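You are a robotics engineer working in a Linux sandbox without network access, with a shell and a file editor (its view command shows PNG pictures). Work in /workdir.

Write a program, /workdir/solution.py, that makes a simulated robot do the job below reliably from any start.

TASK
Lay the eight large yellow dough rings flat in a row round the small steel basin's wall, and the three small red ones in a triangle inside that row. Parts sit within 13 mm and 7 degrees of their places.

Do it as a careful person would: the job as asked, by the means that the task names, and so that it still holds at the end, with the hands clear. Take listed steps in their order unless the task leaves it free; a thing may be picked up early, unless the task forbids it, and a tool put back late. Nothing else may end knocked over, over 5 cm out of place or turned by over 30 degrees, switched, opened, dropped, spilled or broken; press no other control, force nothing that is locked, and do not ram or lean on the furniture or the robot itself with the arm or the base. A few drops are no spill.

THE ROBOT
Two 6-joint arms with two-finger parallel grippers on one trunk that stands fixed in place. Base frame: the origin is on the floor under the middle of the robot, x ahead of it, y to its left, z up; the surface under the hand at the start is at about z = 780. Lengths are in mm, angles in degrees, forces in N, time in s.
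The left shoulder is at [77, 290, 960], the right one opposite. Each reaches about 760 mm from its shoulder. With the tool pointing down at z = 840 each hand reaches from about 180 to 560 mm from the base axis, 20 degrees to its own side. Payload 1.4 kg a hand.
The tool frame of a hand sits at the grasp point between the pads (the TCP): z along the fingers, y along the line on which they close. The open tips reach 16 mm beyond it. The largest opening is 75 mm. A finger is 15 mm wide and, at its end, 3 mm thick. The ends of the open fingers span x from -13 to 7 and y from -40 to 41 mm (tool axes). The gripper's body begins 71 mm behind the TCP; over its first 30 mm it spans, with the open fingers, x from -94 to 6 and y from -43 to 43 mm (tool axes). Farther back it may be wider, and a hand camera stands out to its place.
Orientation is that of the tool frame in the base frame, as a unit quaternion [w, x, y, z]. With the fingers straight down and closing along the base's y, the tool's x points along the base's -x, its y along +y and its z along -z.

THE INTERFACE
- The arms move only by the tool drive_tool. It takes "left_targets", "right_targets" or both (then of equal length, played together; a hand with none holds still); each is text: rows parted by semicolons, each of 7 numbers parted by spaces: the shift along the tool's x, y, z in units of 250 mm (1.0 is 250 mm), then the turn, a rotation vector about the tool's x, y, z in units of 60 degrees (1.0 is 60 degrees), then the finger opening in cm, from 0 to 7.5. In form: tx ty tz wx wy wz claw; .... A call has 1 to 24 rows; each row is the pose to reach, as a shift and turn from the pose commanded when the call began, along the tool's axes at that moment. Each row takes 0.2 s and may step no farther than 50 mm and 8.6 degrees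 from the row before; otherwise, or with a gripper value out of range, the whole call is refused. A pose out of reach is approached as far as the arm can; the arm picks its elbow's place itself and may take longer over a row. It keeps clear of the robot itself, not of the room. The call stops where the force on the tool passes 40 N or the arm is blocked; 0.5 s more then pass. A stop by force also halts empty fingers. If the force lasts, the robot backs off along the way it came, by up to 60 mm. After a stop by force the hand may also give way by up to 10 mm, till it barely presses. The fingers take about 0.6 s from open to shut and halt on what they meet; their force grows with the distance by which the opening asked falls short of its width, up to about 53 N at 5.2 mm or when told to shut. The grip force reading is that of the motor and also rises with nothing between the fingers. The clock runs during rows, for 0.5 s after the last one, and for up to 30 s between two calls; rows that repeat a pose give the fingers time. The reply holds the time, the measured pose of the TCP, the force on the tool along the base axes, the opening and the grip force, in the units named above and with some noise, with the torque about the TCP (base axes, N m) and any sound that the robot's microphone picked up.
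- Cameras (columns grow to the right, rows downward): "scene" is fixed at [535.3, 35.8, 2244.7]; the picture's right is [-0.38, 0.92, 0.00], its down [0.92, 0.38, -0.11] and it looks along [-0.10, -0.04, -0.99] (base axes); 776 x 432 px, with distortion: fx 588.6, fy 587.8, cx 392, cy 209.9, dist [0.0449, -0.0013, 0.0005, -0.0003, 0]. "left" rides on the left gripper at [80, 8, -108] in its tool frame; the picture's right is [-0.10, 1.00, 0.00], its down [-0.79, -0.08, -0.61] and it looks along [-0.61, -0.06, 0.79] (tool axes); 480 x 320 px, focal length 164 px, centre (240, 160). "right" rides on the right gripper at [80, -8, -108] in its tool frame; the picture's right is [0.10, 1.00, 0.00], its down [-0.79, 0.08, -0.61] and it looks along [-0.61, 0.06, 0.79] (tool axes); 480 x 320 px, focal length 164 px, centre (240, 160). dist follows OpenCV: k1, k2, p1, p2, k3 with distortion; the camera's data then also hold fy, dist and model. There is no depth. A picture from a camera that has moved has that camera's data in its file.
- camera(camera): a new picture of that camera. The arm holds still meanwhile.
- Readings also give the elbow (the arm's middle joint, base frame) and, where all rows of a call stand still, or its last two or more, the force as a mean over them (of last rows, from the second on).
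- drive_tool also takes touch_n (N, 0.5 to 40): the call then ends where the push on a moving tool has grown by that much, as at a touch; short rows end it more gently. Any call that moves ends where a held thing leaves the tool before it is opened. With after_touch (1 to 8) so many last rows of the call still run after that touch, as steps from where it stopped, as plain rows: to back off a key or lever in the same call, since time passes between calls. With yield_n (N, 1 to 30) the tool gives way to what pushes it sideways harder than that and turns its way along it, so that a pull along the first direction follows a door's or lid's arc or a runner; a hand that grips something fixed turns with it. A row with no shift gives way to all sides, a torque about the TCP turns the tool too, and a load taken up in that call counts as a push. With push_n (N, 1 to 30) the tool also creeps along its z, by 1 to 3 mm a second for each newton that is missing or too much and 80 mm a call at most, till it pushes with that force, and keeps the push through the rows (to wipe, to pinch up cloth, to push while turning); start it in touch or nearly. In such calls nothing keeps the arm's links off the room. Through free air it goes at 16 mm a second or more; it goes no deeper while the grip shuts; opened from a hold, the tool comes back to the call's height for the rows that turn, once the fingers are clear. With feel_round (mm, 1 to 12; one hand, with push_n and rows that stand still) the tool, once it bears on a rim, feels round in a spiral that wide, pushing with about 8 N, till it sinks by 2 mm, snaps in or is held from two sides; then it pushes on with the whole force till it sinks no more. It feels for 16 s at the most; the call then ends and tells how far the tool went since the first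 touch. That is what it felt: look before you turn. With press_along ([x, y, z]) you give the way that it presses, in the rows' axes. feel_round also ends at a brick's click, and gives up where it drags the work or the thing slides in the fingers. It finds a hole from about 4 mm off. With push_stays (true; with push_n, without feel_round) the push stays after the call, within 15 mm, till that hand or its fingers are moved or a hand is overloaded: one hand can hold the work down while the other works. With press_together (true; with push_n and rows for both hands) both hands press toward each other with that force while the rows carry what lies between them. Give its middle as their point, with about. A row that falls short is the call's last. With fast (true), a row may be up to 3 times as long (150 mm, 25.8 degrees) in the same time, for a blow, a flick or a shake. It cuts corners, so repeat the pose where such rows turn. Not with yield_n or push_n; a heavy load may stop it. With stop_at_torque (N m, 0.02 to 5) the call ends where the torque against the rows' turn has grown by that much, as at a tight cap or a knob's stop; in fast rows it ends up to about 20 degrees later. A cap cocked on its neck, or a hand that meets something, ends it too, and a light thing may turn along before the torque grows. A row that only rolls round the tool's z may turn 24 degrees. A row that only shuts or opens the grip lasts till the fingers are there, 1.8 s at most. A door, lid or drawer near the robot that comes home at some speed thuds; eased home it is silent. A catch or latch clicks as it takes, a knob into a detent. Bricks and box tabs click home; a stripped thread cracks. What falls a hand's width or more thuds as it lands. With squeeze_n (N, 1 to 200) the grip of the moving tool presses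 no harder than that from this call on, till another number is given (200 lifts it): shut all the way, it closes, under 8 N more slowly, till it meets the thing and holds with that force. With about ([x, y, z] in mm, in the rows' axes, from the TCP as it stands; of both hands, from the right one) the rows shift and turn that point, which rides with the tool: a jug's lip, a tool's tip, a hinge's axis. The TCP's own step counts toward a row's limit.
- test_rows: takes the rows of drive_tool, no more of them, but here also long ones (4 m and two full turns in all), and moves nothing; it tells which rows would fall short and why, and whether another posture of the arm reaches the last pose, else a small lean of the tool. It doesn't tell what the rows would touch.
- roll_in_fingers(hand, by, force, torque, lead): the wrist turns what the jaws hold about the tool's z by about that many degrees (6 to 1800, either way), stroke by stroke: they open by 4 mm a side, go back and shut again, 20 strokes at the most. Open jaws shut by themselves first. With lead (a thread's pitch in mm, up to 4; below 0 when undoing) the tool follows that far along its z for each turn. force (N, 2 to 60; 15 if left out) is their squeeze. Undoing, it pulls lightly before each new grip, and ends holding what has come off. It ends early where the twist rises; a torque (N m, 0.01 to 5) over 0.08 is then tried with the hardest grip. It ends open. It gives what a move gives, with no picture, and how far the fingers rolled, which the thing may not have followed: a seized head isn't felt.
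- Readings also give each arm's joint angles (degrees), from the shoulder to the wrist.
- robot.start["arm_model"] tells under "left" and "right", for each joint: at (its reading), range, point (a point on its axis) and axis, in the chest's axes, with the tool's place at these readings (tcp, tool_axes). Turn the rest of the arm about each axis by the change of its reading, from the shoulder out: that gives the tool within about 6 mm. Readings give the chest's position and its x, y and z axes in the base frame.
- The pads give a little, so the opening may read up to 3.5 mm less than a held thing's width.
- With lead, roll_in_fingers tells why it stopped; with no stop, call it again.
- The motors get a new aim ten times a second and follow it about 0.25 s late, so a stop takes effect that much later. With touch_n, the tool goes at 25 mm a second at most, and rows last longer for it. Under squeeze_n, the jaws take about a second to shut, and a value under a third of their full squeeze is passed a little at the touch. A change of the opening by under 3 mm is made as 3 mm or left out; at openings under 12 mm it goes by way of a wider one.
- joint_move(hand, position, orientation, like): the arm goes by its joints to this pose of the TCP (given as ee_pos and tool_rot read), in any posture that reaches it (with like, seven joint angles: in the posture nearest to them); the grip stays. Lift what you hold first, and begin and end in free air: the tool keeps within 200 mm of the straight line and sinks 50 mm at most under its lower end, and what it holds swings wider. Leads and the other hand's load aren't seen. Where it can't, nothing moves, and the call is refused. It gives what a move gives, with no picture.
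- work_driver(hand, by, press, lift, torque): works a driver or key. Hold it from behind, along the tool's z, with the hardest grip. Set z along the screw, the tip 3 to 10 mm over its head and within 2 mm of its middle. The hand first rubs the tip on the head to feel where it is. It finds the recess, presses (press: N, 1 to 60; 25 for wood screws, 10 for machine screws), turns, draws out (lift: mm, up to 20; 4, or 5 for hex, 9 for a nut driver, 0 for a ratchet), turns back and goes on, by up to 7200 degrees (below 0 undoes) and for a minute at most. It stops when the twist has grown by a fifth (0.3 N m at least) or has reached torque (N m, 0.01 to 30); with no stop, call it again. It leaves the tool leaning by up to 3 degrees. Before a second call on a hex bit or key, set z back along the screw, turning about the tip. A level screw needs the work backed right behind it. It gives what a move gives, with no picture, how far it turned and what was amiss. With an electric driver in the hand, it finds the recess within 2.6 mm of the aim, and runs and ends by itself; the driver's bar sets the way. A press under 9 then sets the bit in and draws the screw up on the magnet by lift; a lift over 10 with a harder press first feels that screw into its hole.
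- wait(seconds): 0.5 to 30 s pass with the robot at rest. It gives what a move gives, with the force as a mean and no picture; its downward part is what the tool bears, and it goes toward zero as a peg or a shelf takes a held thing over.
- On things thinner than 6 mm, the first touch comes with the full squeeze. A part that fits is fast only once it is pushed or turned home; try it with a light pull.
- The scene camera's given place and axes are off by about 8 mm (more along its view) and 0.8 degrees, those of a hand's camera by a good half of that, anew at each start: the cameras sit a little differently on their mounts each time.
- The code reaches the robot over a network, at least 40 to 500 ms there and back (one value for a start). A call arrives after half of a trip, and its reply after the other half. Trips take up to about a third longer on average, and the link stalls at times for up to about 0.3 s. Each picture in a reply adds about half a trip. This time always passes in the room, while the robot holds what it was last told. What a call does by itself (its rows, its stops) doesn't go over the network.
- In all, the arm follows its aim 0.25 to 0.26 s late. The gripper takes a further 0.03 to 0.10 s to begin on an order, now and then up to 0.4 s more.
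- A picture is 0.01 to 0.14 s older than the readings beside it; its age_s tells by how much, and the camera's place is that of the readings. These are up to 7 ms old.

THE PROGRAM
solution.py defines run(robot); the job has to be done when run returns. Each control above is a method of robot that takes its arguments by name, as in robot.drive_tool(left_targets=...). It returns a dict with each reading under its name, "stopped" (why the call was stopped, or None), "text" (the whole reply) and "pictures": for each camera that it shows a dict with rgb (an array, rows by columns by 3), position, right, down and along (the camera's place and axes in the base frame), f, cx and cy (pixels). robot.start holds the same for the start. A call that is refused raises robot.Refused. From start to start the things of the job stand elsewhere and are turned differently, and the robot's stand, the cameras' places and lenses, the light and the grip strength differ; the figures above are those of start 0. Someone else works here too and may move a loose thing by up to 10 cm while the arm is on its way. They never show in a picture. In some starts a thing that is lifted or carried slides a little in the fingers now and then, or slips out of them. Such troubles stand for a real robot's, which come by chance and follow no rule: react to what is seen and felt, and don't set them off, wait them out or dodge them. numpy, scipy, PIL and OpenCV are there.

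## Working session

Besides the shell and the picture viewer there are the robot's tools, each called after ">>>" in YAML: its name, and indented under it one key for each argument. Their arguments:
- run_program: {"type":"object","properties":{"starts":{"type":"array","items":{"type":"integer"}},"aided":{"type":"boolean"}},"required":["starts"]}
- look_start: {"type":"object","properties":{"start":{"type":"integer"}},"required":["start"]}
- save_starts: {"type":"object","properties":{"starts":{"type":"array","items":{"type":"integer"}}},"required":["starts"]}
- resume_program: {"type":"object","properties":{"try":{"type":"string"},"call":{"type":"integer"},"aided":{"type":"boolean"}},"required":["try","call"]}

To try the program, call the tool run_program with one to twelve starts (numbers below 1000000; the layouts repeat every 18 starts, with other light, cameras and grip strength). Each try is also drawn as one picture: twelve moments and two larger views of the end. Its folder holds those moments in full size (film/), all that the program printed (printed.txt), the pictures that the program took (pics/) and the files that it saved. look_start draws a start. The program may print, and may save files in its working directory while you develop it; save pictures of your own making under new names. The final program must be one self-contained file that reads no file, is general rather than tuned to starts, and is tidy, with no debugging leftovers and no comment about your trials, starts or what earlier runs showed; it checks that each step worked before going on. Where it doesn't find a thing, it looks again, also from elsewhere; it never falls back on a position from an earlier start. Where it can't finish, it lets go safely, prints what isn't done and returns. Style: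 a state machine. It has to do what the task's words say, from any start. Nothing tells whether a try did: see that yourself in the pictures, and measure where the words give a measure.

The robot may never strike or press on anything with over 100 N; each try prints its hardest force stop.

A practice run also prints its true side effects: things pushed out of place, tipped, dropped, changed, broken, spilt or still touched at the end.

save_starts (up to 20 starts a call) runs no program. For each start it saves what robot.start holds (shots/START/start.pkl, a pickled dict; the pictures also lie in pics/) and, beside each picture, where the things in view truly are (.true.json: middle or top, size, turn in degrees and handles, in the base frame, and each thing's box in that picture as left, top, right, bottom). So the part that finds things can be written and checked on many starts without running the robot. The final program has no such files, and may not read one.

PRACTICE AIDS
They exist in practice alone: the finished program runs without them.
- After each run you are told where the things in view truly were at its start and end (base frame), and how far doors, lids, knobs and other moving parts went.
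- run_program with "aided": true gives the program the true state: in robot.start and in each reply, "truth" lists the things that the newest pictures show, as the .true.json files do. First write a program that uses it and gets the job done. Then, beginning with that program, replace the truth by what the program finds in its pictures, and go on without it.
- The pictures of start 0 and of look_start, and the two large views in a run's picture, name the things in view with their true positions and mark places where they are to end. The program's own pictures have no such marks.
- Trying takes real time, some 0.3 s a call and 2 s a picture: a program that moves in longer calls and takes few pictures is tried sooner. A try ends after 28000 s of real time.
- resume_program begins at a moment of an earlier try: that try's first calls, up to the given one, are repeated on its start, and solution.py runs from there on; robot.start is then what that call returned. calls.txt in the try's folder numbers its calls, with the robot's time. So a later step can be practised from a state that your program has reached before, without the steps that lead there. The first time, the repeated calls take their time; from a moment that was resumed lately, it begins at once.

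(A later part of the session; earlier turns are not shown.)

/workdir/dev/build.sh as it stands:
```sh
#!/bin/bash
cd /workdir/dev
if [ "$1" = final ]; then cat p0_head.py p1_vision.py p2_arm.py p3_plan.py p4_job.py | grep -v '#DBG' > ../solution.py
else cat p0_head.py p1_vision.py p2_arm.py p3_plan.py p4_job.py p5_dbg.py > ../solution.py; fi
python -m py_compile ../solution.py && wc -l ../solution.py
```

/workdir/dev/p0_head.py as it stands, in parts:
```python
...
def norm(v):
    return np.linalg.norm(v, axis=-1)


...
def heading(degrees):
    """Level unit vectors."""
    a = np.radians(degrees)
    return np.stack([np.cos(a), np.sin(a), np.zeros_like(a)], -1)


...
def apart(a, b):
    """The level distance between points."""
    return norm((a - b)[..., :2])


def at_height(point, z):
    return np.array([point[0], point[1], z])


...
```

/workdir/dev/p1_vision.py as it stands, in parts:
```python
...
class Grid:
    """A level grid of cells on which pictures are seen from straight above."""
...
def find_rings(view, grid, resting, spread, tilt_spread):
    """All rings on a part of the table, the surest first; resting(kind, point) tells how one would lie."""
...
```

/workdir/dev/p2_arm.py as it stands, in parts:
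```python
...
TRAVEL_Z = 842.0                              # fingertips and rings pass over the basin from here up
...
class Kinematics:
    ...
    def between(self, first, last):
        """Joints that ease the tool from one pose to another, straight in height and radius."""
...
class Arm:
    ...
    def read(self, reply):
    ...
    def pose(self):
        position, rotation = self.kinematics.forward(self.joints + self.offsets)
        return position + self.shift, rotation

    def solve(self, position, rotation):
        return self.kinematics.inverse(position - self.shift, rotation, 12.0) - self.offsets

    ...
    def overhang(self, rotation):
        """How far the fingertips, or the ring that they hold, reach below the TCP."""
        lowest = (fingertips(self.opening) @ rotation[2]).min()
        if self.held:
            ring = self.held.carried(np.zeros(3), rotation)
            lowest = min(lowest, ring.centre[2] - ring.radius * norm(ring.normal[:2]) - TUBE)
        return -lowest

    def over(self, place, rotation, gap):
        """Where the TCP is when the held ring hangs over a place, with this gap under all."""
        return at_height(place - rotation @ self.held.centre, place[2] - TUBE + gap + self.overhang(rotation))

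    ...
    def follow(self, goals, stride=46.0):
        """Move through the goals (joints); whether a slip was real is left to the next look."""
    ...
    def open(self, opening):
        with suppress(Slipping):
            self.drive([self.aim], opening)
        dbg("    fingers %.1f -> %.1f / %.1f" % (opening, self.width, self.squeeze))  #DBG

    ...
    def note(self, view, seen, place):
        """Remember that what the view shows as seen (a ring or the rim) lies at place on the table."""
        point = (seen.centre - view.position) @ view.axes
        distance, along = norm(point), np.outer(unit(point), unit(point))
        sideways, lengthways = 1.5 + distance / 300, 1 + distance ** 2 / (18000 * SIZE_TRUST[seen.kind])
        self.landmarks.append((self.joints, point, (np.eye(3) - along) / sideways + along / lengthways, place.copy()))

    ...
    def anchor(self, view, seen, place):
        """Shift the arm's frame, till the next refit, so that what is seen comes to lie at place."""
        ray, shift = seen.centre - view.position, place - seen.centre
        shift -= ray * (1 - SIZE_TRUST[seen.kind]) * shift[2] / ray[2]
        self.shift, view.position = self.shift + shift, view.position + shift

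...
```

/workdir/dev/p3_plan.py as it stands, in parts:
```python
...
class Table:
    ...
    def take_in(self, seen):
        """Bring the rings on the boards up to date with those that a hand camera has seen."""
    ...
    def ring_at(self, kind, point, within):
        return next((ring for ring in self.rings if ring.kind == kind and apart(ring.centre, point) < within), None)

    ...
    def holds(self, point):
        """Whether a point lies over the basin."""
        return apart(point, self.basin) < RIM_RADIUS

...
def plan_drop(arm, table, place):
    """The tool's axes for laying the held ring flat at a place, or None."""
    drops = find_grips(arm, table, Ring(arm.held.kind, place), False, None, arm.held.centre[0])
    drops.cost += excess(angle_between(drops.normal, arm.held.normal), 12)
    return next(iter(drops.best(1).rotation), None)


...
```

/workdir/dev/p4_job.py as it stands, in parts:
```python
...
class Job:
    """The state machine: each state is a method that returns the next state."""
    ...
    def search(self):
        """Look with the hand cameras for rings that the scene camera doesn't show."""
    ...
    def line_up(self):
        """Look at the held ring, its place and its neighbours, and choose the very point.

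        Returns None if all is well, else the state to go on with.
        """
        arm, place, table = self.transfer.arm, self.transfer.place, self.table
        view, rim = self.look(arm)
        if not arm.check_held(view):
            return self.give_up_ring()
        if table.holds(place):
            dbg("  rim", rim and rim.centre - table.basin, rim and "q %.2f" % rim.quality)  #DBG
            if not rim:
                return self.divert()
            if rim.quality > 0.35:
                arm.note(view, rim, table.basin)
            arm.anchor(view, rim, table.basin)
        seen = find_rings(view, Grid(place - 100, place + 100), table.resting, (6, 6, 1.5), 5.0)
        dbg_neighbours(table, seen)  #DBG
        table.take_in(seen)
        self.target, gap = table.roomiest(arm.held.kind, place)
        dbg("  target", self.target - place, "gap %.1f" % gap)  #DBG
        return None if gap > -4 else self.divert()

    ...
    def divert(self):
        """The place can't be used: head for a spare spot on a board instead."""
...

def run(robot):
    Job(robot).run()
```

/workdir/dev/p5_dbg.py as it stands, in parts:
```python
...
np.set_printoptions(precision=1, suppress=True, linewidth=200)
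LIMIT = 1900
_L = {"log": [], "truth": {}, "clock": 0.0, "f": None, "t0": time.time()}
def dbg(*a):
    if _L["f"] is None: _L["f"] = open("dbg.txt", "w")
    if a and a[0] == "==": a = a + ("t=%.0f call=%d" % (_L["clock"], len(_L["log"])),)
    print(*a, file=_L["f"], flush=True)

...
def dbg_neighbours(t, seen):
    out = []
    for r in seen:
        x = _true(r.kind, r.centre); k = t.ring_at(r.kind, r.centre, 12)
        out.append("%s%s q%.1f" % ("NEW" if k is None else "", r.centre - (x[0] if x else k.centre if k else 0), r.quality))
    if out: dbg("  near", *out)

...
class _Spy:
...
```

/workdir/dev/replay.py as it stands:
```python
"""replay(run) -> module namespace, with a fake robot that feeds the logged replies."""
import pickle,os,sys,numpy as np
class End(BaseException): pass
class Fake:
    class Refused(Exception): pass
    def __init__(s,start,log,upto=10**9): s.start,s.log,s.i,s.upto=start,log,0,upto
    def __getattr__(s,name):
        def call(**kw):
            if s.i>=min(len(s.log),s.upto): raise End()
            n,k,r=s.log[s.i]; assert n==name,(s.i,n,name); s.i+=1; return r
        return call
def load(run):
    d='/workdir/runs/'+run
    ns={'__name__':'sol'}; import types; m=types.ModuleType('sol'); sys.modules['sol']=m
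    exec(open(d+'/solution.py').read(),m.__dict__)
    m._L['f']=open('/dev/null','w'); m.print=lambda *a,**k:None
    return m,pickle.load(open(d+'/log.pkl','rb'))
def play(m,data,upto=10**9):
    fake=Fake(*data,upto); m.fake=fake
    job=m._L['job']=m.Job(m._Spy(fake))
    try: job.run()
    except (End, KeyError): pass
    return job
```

```bash
cd /workdir; python - <<'E'
import glob,re,numpy as np
np.set_printoptions(precision=1,suppress=True)
for d in sorted(glob.glob('runs/04[234]*')):
    txt=open(d+'/dbg.txt').read()
    sq=[float(x) for x in re.findall(r'fingers [\d.]+ -> [\d.]+ / ([\d.]+)',txt)]+[float(x) for x in re.findall(r' sq ([\d.]+)',txt)]
    out=[]
    for part in txt.split('== DECIDE')[1:]:
        H=re.findall(r'held .* sq ([\d.]+) w [\d.]+ exp tilt (\d+) true d \[(.*?)\] tilt (\d+)',part)
        if not H: continue
        D=np.array([h[2].split() for h in H],float); T=np.array([int(h[3])-int(h[1]) for h in H])
        if np.linalg.norm(D,axis=1).max()>11 or abs(T).max()>9:
            out.append('   t=%s '%re.search(r't=(\d+)',part).group(1)+' | '.join('%s %+d sq%s'%(x,t,h[0]) for x,t,h in zip(D,T,H)))
    print(d[5:],'max squeeze %.1f'%max(sq)); 
    for o in out: print(o[:200])
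E
```

```text
042_start1 max squeeze 1.7
   t=516 [ 5.3  1.2 -2.7] +0 sq1.3 | [3.7 0.6 0.1] -1 sq0.8 | [2.5 0.4 1. ] -1 sq0.9 | [-18.8 -87.   59.5] -6 sq0.1 | [-18.9 -86.9  59.5] -6 sq0.1
   t=629 [ 1.7 -2.  -1. ] +0 sq0.4 | [ 1.2  0.8 -0.5] +0 sq1.3 | [-2.7  0.8 -5.8] -4 sq1.0 | [ -3.2  -2.2 -16.5] +24 sq0.7
042_start10 max squeeze 1.8
042_start12 max squeeze 1.6
   t=135 [13.5  0.8 -3.8] -1 sq1.6 | [16.9  1.1 -7.8] -1 sq1.6 | [10.4  2.8 -5.9] -1 sq1.4 | [10.6  1.9 -5.3] -1 sq1.6
   t=184 [ 8.4  4.1 -4.9] -1 sq0.7 | [ 8.1  2.5 -5.2] +1 sq0.9 | [ 8.3  0.5 -5.9] +0 sq0.7 | [ 9.3  2.  -7.3] +0 sq0.7
   t=231 [-36.2   1.9 -35. ] -9 sq0.2 | [ 37.7   5.5 -10.5] +0 sq1.0 | [ 3.4 -0.7 -0. ] -1 sq0.8 | [ 3.3 -1.8  0.3] -1 sq0.8 | [ 3.  -1.5  0.6] -1 sq0.3
   t=283 [12.  -0.3 -8. ] +0 sq1.0 | [14.1  1.9 -9.5] +1 sq1.0 | [11.8  5.1 -8. ] +1 sq0.4 | [13.3  3.1 -9.3] +1 sq1.0
   t=333 [ 9.8  4.6 -5.9] -1 sq1.0 | [12.6  3.2 -6. ] +0 sq1.0 | [ 6.7  4.  -4.9] +0 sq0.8 | [10.3  3.7 -6.9] +0 sq0.6
042_start13 max squeeze 2.5
042_start15 max squeeze 2.4
042_start16 max squeeze 1.9
   t=149 [11.7  0.6 -1.3] -2 sq0.5 | [ 9.9 -1.7 -2.4] -14 sq0.1 | [ 9.9 -1.7 -2.4] -14 sq0.1
   t=407 [-11.1   1.6  -4.8] +0 sq1.7 | [ 3.4  0.4 -2.6] -2 sq1.5 | [ 0.5  0.4 -0. ] +2 sq1.4 | [-0.1  0.5  0.2] +2 sq0.7 | [ 0.  -0.  -0.2] +1 sq1.0
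042_start17 max squeeze 2.1
   t=453 [-10.9  -2.5  -8.2] -5 sq1.2 | [2.1 0.7 0.2] +11 sq0.5 | [-0.2 -0.3  1.5] +12 sq1.3 | [-1.2 -1.4  0.9] +13 sq0.9 | [-0.8 -1.6  0.5] +13 sq0.5
   t=610 [-29.6   0.3 -27.3] -8 sq0.8 | [43.9  8.3  6.5] +4 sq0.8 | [-36.9   0.7 -30. ] +21 sq0.7 | [ 1.4 -4.3 -3.9] +18 sq0.7 | [ 4.6 -1.9 -4.6] +3 sq1.1 | [39.5 23.8 78.4] -14 sq0.4 | [ 2.7 -1.8 -4.
   t=1422 [ 3.7 -1.8  6.3] -38 sq1.3 | [1.6 2.2 4.5] -24 sq1.1 | [1.2 2.9 4.8] -24 sq1.1 | [0.9 2.7 5.9] -24 sq0.8
042_start2 max squeeze 2.1
   t=246 [12.   1.  -8.5] +1 sq0.4 | [38.1 -0.4  1.2] -4 sq0.6 | [ 3.2  0.9 -5.4] +2 sq0.0 | [ 2.9  0.3 -4.6] +2 sq0.9 | [ 3.3  0.3 -4.2] +2 sq1.1
   t=320 [14.1 -0.9 -2.6] -1 sq1.1 | [ 9.8  0.3 -6.6] +0 sq0.9 | [ 5.6 -0.6 -4. ] -1 sq1.0 | [ 6.9 -0.4 -4.5] +0 sq1.1
   t=370 [  6.5   1.7 -13.6] -3 sq0.5 | [55.4  7.2  5.3] -1 sq1.1 | [ 7.7 -0.7 -1. ] -6 sq0.9 | [ 6.3 -2.1 -1. ] -4 sq0.1 | [ 6.3 -3.2 -1.3] -4 sq0.5
   t=422 [ -6.   -0.2 -15.8] -7 sq0.3 | [19.7  1.1 -1. ] +6 sq0.8 | [10.   0.8 -0.6] +7 sq0.4 | [ 9.4 -2.1  0.3] +7 sq0.4 | [ 9.1 -2.1  0.8] +7 sq1.4
   t=476 [ 5.5  0.4 -0.5] +1 sq0.8 | [ 9.5 -1.4 -9. ] +1 sq0.4 | [ 1.4  2.7 -1.1] +1 sq1.3 | [ 1.6  1.3 -1.7] +1 sq0.7
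   t=527 [12.9  2.3 -7.9] -2 sq1.9 | [ 10.2   6.3 -11.7] +0 sq1.0 | [ 11.1   0.1 -11.3] -1 sq1.3 | [ 11.7   1.4 -11.7] -1 sq0.6
   t=624 [-0.6  0.6 -1.2] +1 sq1.8 | [-4.1  1.6 -9.7] +1 sq1.1 | [15.3 -3.4 -2.7] +0 sq1.3 | [-1.8  0.6  1.2] +0 sq1.2
   t=826 [ 7.4 -3.3 -5.6] +1 sq1.2 | [ 6.4  1.3 -5.3] +0 sq1.4 | [ 6.8  0.1 -5.5] +1 sq1.4 | [ 9.4  1.7 -8.3] +0 sq0.8
   t=1540 [-6.9  0.6 -9.4] -3 sq0.8 | [ 6.9 -6.8  2.1] -1 sq0.8 | [ 0.5 -0.3 -1.9] -3 sq1.2 | [-0.4  0.3 -1.6] -3 sq1.0 | [-0.3  0.4 -2.2] -3 sq0.9
042_start3 max squeeze 2.1
042_start4 max squeeze 2.2
   t=501 [ 5.1  3.4 -0.8] +1 sq0.2 | [10.1  1.5 -5. ] -1 sq0.3 | [ 7.   0.7 -4.2] -1 sq1.0 | [ 6.7  0.5 -3.2] -1 sq0.2
   t=916 [-3.9 -0.   3.6] -14 sq1.0 | [-2.8  2.5 -0.6] -9 sq0.6 | [-5.2  1.9 -0.5] -9 sq1.0 | [-5.5  1.7  0.8] -4 sq1.0
   t=1448 [ 8.7  1.1 -3.1] +20 sq0.9 | [ 7.7  0.6 -2.4] +19 sq1.0 | [ 5.7  0.4 -2.2] +19 sq1.2 | [ 5.5  0.5 -2. ] +19 sq1.6
042_start6 max squeeze 1.8
042_start8 max squeeze 2.6
   t=216 [ 5.2  0.9 -2.9] +0 sq0.9 | [ 5.  -0.9 -5.1] +0 sq1.1 | [ 7.5  4.9 -8.1] +0 sq0.5 | [ 5.  -0.6 -2.2] +0 sq0.4 | [ 5.1 -0.2 -2.4] +0 sq1.0 | [ 5.  -1.5 -3.3] +0 sq0.4
   t=278 [ 5.5 -1.3 -2.7] +0 sq0.1 | [ 5.4 -0.9 -6.8] +0 sq0.7 | [ 8.5  4.  -9.2] +0 sq1.2 | [ 5.6 -1.4 -2.8] +0 sq0.3 | [ 5.5 -1.8 -2.7] +0 sq0.6 | [ 4.4 -1.6 -2.8] +0 sq0.7
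   t=340 [ 6.1  0.9 -2.8] +0 sq0.7 | [ 5.7 -1.1 -6.6] +0 sq0.9 | [ 7.1  4.6 -8.8] +1 sq0.8 | [ 5.5  0.  -3.1] +0 sq0.8 | [ 4.4 -0.8 -3.4] +0 sq0.6 | [ 4.5 -2.4 -3.1] -1 sq0.8
   t=402 [ 2.6 -1.  -2. ] +1 sq0.3 | [ 4.5  0.4 -6.9] +1 sq0.6 | [ 5.5  3.3 -9.6] -1 sq0.7 | [  8.   11.  -10.9] -2 sq0.9
   t=461 [ 9.1 -1.4 -5.7] +0 sq0.9 | [ 9.3  0.8 -5.6] +0 sq1.1 | [ 7.5  1.  -5.4] +0 sq1.2 | [ 9.9  4.  -6.2] +0 sq0.8
   t=860 [ 5.1 -0.4 -0.2] -1 sq1.2 | [ 7.5  1.3 -6.8] +1 sq1.4 | [ 6.8  0.1 -6. ] +0 sq1.5 | [ 6.7 10.9 -7.2] +1 sq0.8
   t=1028 [ -7.9   4.2 -12.5] -3 sq1.2 | [ 6.3  2.5 -5.5] +0 sq1.9 | [ 4.2  0.4 -4.9] +0 sq0.9 | [ 3.7  6.3 -4.9] -1 sq1.3
   t=1136 [-6.2  2.3 -8.3] -1 sq0.9 | [ 49.7 -10.    8. ] -5 sq0.7 | [1.  1.3 0.5] +0 sq1.0 | [0.9 0.9 0.3] +1 sq0.5 | [ 0.9 -0.4 -0. ] +1 sq1.4
   t=1359 [ 6.2 -1.  -4.3] +0 sq1.0 | [ 8.4  3.5 -6.2] +0 sq0.1 | [ 8.4  3.5 -6.2] +0 sq0.1
043_start1 max squeeze 2.0
043_start4 max squeeze 1.8
   t=590 [-1.   1.2  0.4] -10 sq1.1 | [-0.6  1.3 -1.7] -4 sq1.0 | [-2.7  1.4 -0.1] -4 sq1.1 | [-2.4  1.2  0.6] -4 sq1.2
043_start9 max squeeze 2.0
   t=486 [3.3 0.6 1.3] +0 sq1.5 | [-1.   0.9 -3. ] +19 sq0.4 | [-4.5  2.4 -4.6] +18 sq1.9 | [-4.6  1.7 -3.5] +19 sq0.9
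044_start216 max squeeze 2.2
   t=154 [18.1 -6.6 53.6] +0 sq0.1
   t=192 [ 1.8 -0.1  2.6] -2 sq1.1 | [ 3.7 -1.9 -1.5] +23 sq1.6 | [ 7.1 -0.4  0.4] +23 sq0.8 | [4.7 0.4 2. ] +23 sq1.0
   t=322 [1.5 1.  3.4] +0 sq1.0 | [0.7 1.3 0.1] +24 sq1.1 | [ 1.2  2.6 -0.5] +25 sq1.3 | [-0.4  1.8  2.4] +25 sq1.3
044_start217 max squeeze 1.8
044_start218 max squeeze 1.9
   t=153 [11.8  0.2 -1.2] -1 sq1.1 | [ 9.4  1.6 -5.7] +0 sq0.7 | [ 3.   0.5 -1. ] +0 sq1.6 | [ 2.8 -1.1 -1.2] +1 sq0.4
044_start219 max squeeze 4.2
044_start221 max squeeze 1.9
044_start222 max squeeze 1.6
   t=488 [-31.2  13.1  52.3] +1 sq0.1 | [-17.8 -56.4  59.3] -5 sq0.0 | [ -8.4 -56.8  25.8] -5 sq0.0
   t=568 [-0.6 -0.3  2.7] +8 sq1.5 | [1.7 0.5 2.2] +17 sq1.3 | [0.4 1.1 3.5] +17 sq1.0 | [ 0.6 -0.4  3.8] +17 sq1.3
044_start223 max squeeze 1.9
044_start224 max squeeze 2.2
044_start227 max squeeze 2.5
044_start228 max squeeze 2.3
044_start230 max squeeze 1.5
   t=153 [ 4.4 -0.1 -5.7] +4 sq1.3 | [10.   5.6 -1.1] -2 sq0.6 | [ 3.1 -1.  -1.5] -2 sq0.7 | [ 4.3 -3.  -2.7] -2 sq1.2
   t=867 [ 0.5 -1.2  1.6] -16 sq1.2 | [-0.7  0.3  3.2] -15 sq0.8 | [-1.9 -1.1  4.7] -15 sq0.9 | [-2.2 -0.2  5. ] -15 sq1.3
044_start233 max squeeze 2.1
```

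```bash
cd /workdir; grep -n -A16 "t=741 call=358" runs/044_start224/dbg.txt | head -5; grep -n "== LAY\|== CARRY" runs/044_start224/dbg.txt | sed -n 21,32p; awk 'NR>=430 && NR<=470' runs/044_start224/dbg.txt | grep -E "near|rim|==" | cut -c1-220
```

```text
409:== DECIDE t=741 call=358
410-  transfer right yellow [428.1  51.3 797. ] tilt 0 -> [ 419.6 -144.2  789. ]  cost 5.1 slant -20 wrist [-17.   -8.4 -17.9] tries 1
411:== APPROACH t=741 call=358
412-    fingers 69.4 -> 69.4 / 0.1
413-  hover d [ 1.6  0.1 -0.2] tilt 2 dir -61 q 0.87 guess tilt 0 dir 0 true d [-0.5  0.9  0. ] tilt 0
425:== CARRY t=771 call=373
431:== LAY t=780 call=376
440:== CARRY t=788 call=381
444:== LAY t=796 call=384
475:== CARRY t=847 call=410
481:== LAY t=856 call=413
490:== CARRY t=864 call=418
494:== LAY t=873 call=421
527:== CARRY t=927 call=449
533:== LAY t=933 call=451
565:== CARRY t=985 call=478
571:== LAY t=990 call=480
== LAY t=780 call=376
  rim [ 1.1  2.5 -1. ] q 0.20
  near [ 1.   0.4 -0.9] q0.8 [-0.1  1.5 -0.1] q0.8 [-0.3  2.2  0.1] q0.8
  rim None None
== CARRY t=788 call=381
== LAY t=796 call=384
== SURVEY t=810 call=392
== DECIDE t=817 call=395
== APPROACH t=817 call=395
== GRASP t=831 call=399
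```

```bash
cd /workdir/dev; mkdir -p old/od5; cp p?_*.py old/od5/; python - <<'E'
s=open('p4_job.py').read()
old=s[s.index('        if table.holds(place):\n            dbg("  rim"'):s.index('        table.take_in(seen)')]
new='''        if rim and table.holds(place):
            if rim.quality > 0.35:
                arm.note(view, rim, table.basin)
            arm.anchor(view, rim, table.basin)
        dbg("  rim", rim and rim.centre - table.basin, rim and "q %.2f" % rim.quality)  #DBG
        seen = find_rings(view, Grid(place - 100, place + 100), table.resting, (6, 6, 1.5), 5.0)
        dbg_neighbours(table, seen)  #DBG
        unmoved = [ring for ring in seen if table.holds(ring.centre) and table.ring_at(ring.kind, ring.centre, 5)]
        if table.holds(place) and not rim and len(unmoved) < 2:
            return self.divert()
'''
s=s.replace(old,new)
open('p4_job.py','w').write(s)

s=open('p5_dbg.py').read()
s=s.replace('''def run(robot):
    try:
        _L["job"] = Job(_Spy(robot)); _L["job"].run()''','''INJECT = True
class _Faulty(Job):
    """Practice only: injects faults."""
    def __init__(self, robot):
        super().__init__(robot)
        self.rng = np.random.default_rng(int(abs(sum(robot.start["left_ee_pos"]) * 1000 + sum(robot.start["right_ee_pos"]) * 77)))
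        self.left = 3; self.last = None
        if self.rng.random() < 0.4:
            find, blind, rng = globals()["find_rings"], [], self.rng
            def hiding(view, *a):
                rings = find(view, *a)
                if view.lens.any():
                    if not blind: blind.append(rings[rng.integers(len(rings))].centre); dbg("INJECT blind", blind[0])
                    rings = [r for r in rings if apart(r.centre, blind[0]) > 15]
                return rings
            globals()["find_rings"] = hiding
    def wanted(self, p):
        n = sum(self.table.holds(r.centre) for r in self.table.rings)
        ok = self.left and self.last is not self.transfer.ring and self.table.holds(self.transfer.place) and n >= 2 and self.rng.random() < p
        if ok: self.left -= 1; self.last = self.transfer.ring
        return ok
    def carry(self):
        arm, place = self.transfer.arm, self.transfer.place
        R = plan_drop(arm, self.table, place)
        if R is not None and self.wanted(0.22):
            part = self.rng.choice([self.rng.uniform(0.1, 0.95), self.rng.uniform(0.6, 1.0), 1.0])
            p0, R0 = arm.pose(); goal = arm.solve(at_height(arm.over(place, R, 0) + np.r_[self.rng.normal(0, 5, 2), 0], TRAVEL_Z + arm.overhang(R)), R)
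            path = arm.kinematics.between(arm.joints, goal)
            arm.follow([path[min(int(np.arccos(1 - 2 * part) / np.pi * len(path)), len(path) - 1)]])
            o = arm.opening; arm.open(o + 6); arm.open(o)
            dbg("INJECT drop part %.2f" % part, arm.pose()[0], "r %.0f" % apart(arm.pose()[0], self.table.basin))
        return super().carry()
    def line_up(self):
        instead = super().line_up()
        if not instead and self.transfer.arm.pose()[0][2] < 822 and self.wanted(0.12):
            d = self.rng.uniform(7, 14) * heading(self.rng.uniform(0, 360)); self.target = self.target + d
            dbg("INJECT offset", d)
        return instead

def run(robot):
    try:
        _L["job"] = (_Faulty if INJECT else Job)(_Spy(robot)); _L["job"].run()''')
s=s.replace("LIMIT = 1900","LIMIT = 2000")
open('p5_dbg.py','w').write(s)
s=open('replay.py').read()
s=s.replace("job=m._L['job']=m.Job(m._Spy(fake))","job=m._L['job']=(m._Faulty if getattr(m,'INJECT',0) else m.Job)(m._Spy(fake))")
open('replay.py','w').write(s)
E
sed -n '/def line_up/,/def give_up/p' p4_job.py; ./build.sh
```

```text
    def line_up(self):
        """Look at the held ring, its place and its neighbours, and choose the very point.

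        Returns None if all is well, else the state to go on with.
        """
        arm, place, table = self.transfer.arm, self.transfer.place, self.table
        view, rim = self.look(arm)
        if not arm.check_held(view):
            return self.give_up_ring()
        if rim and table.holds(place):
            if rim.quality > 0.35:
                arm.note(view, rim, table.basin)
            arm.anchor(view, rim, table.basin)
        dbg("  rim", rim and rim.centre - table.basin, rim and "q %.2f" % rim.quality)  #DBG
        seen = find_rings(view, Grid(place - 100, place + 100), table.resting, (6, 6, 1.5), 5.0)
        dbg_neighbours(table, seen)  #DBG
        unmoved = [ring for ring in seen if table.holds(ring.centre) and table.ring_at(ring.kind, ring.centre, 5)]
        if table.holds(place) and not rim and len(unmoved) < 2:
            return self.divert()
        table.take_in(seen)
        self.target, gap = table.roomiest(arm.held.kind, place)
        dbg("  target", self.target - place, "gap %.1f" % gap)  #DBG
        return None if gap > -4 else self.divert()

    def give_up_ring(self):
1895 ../solution.py
```

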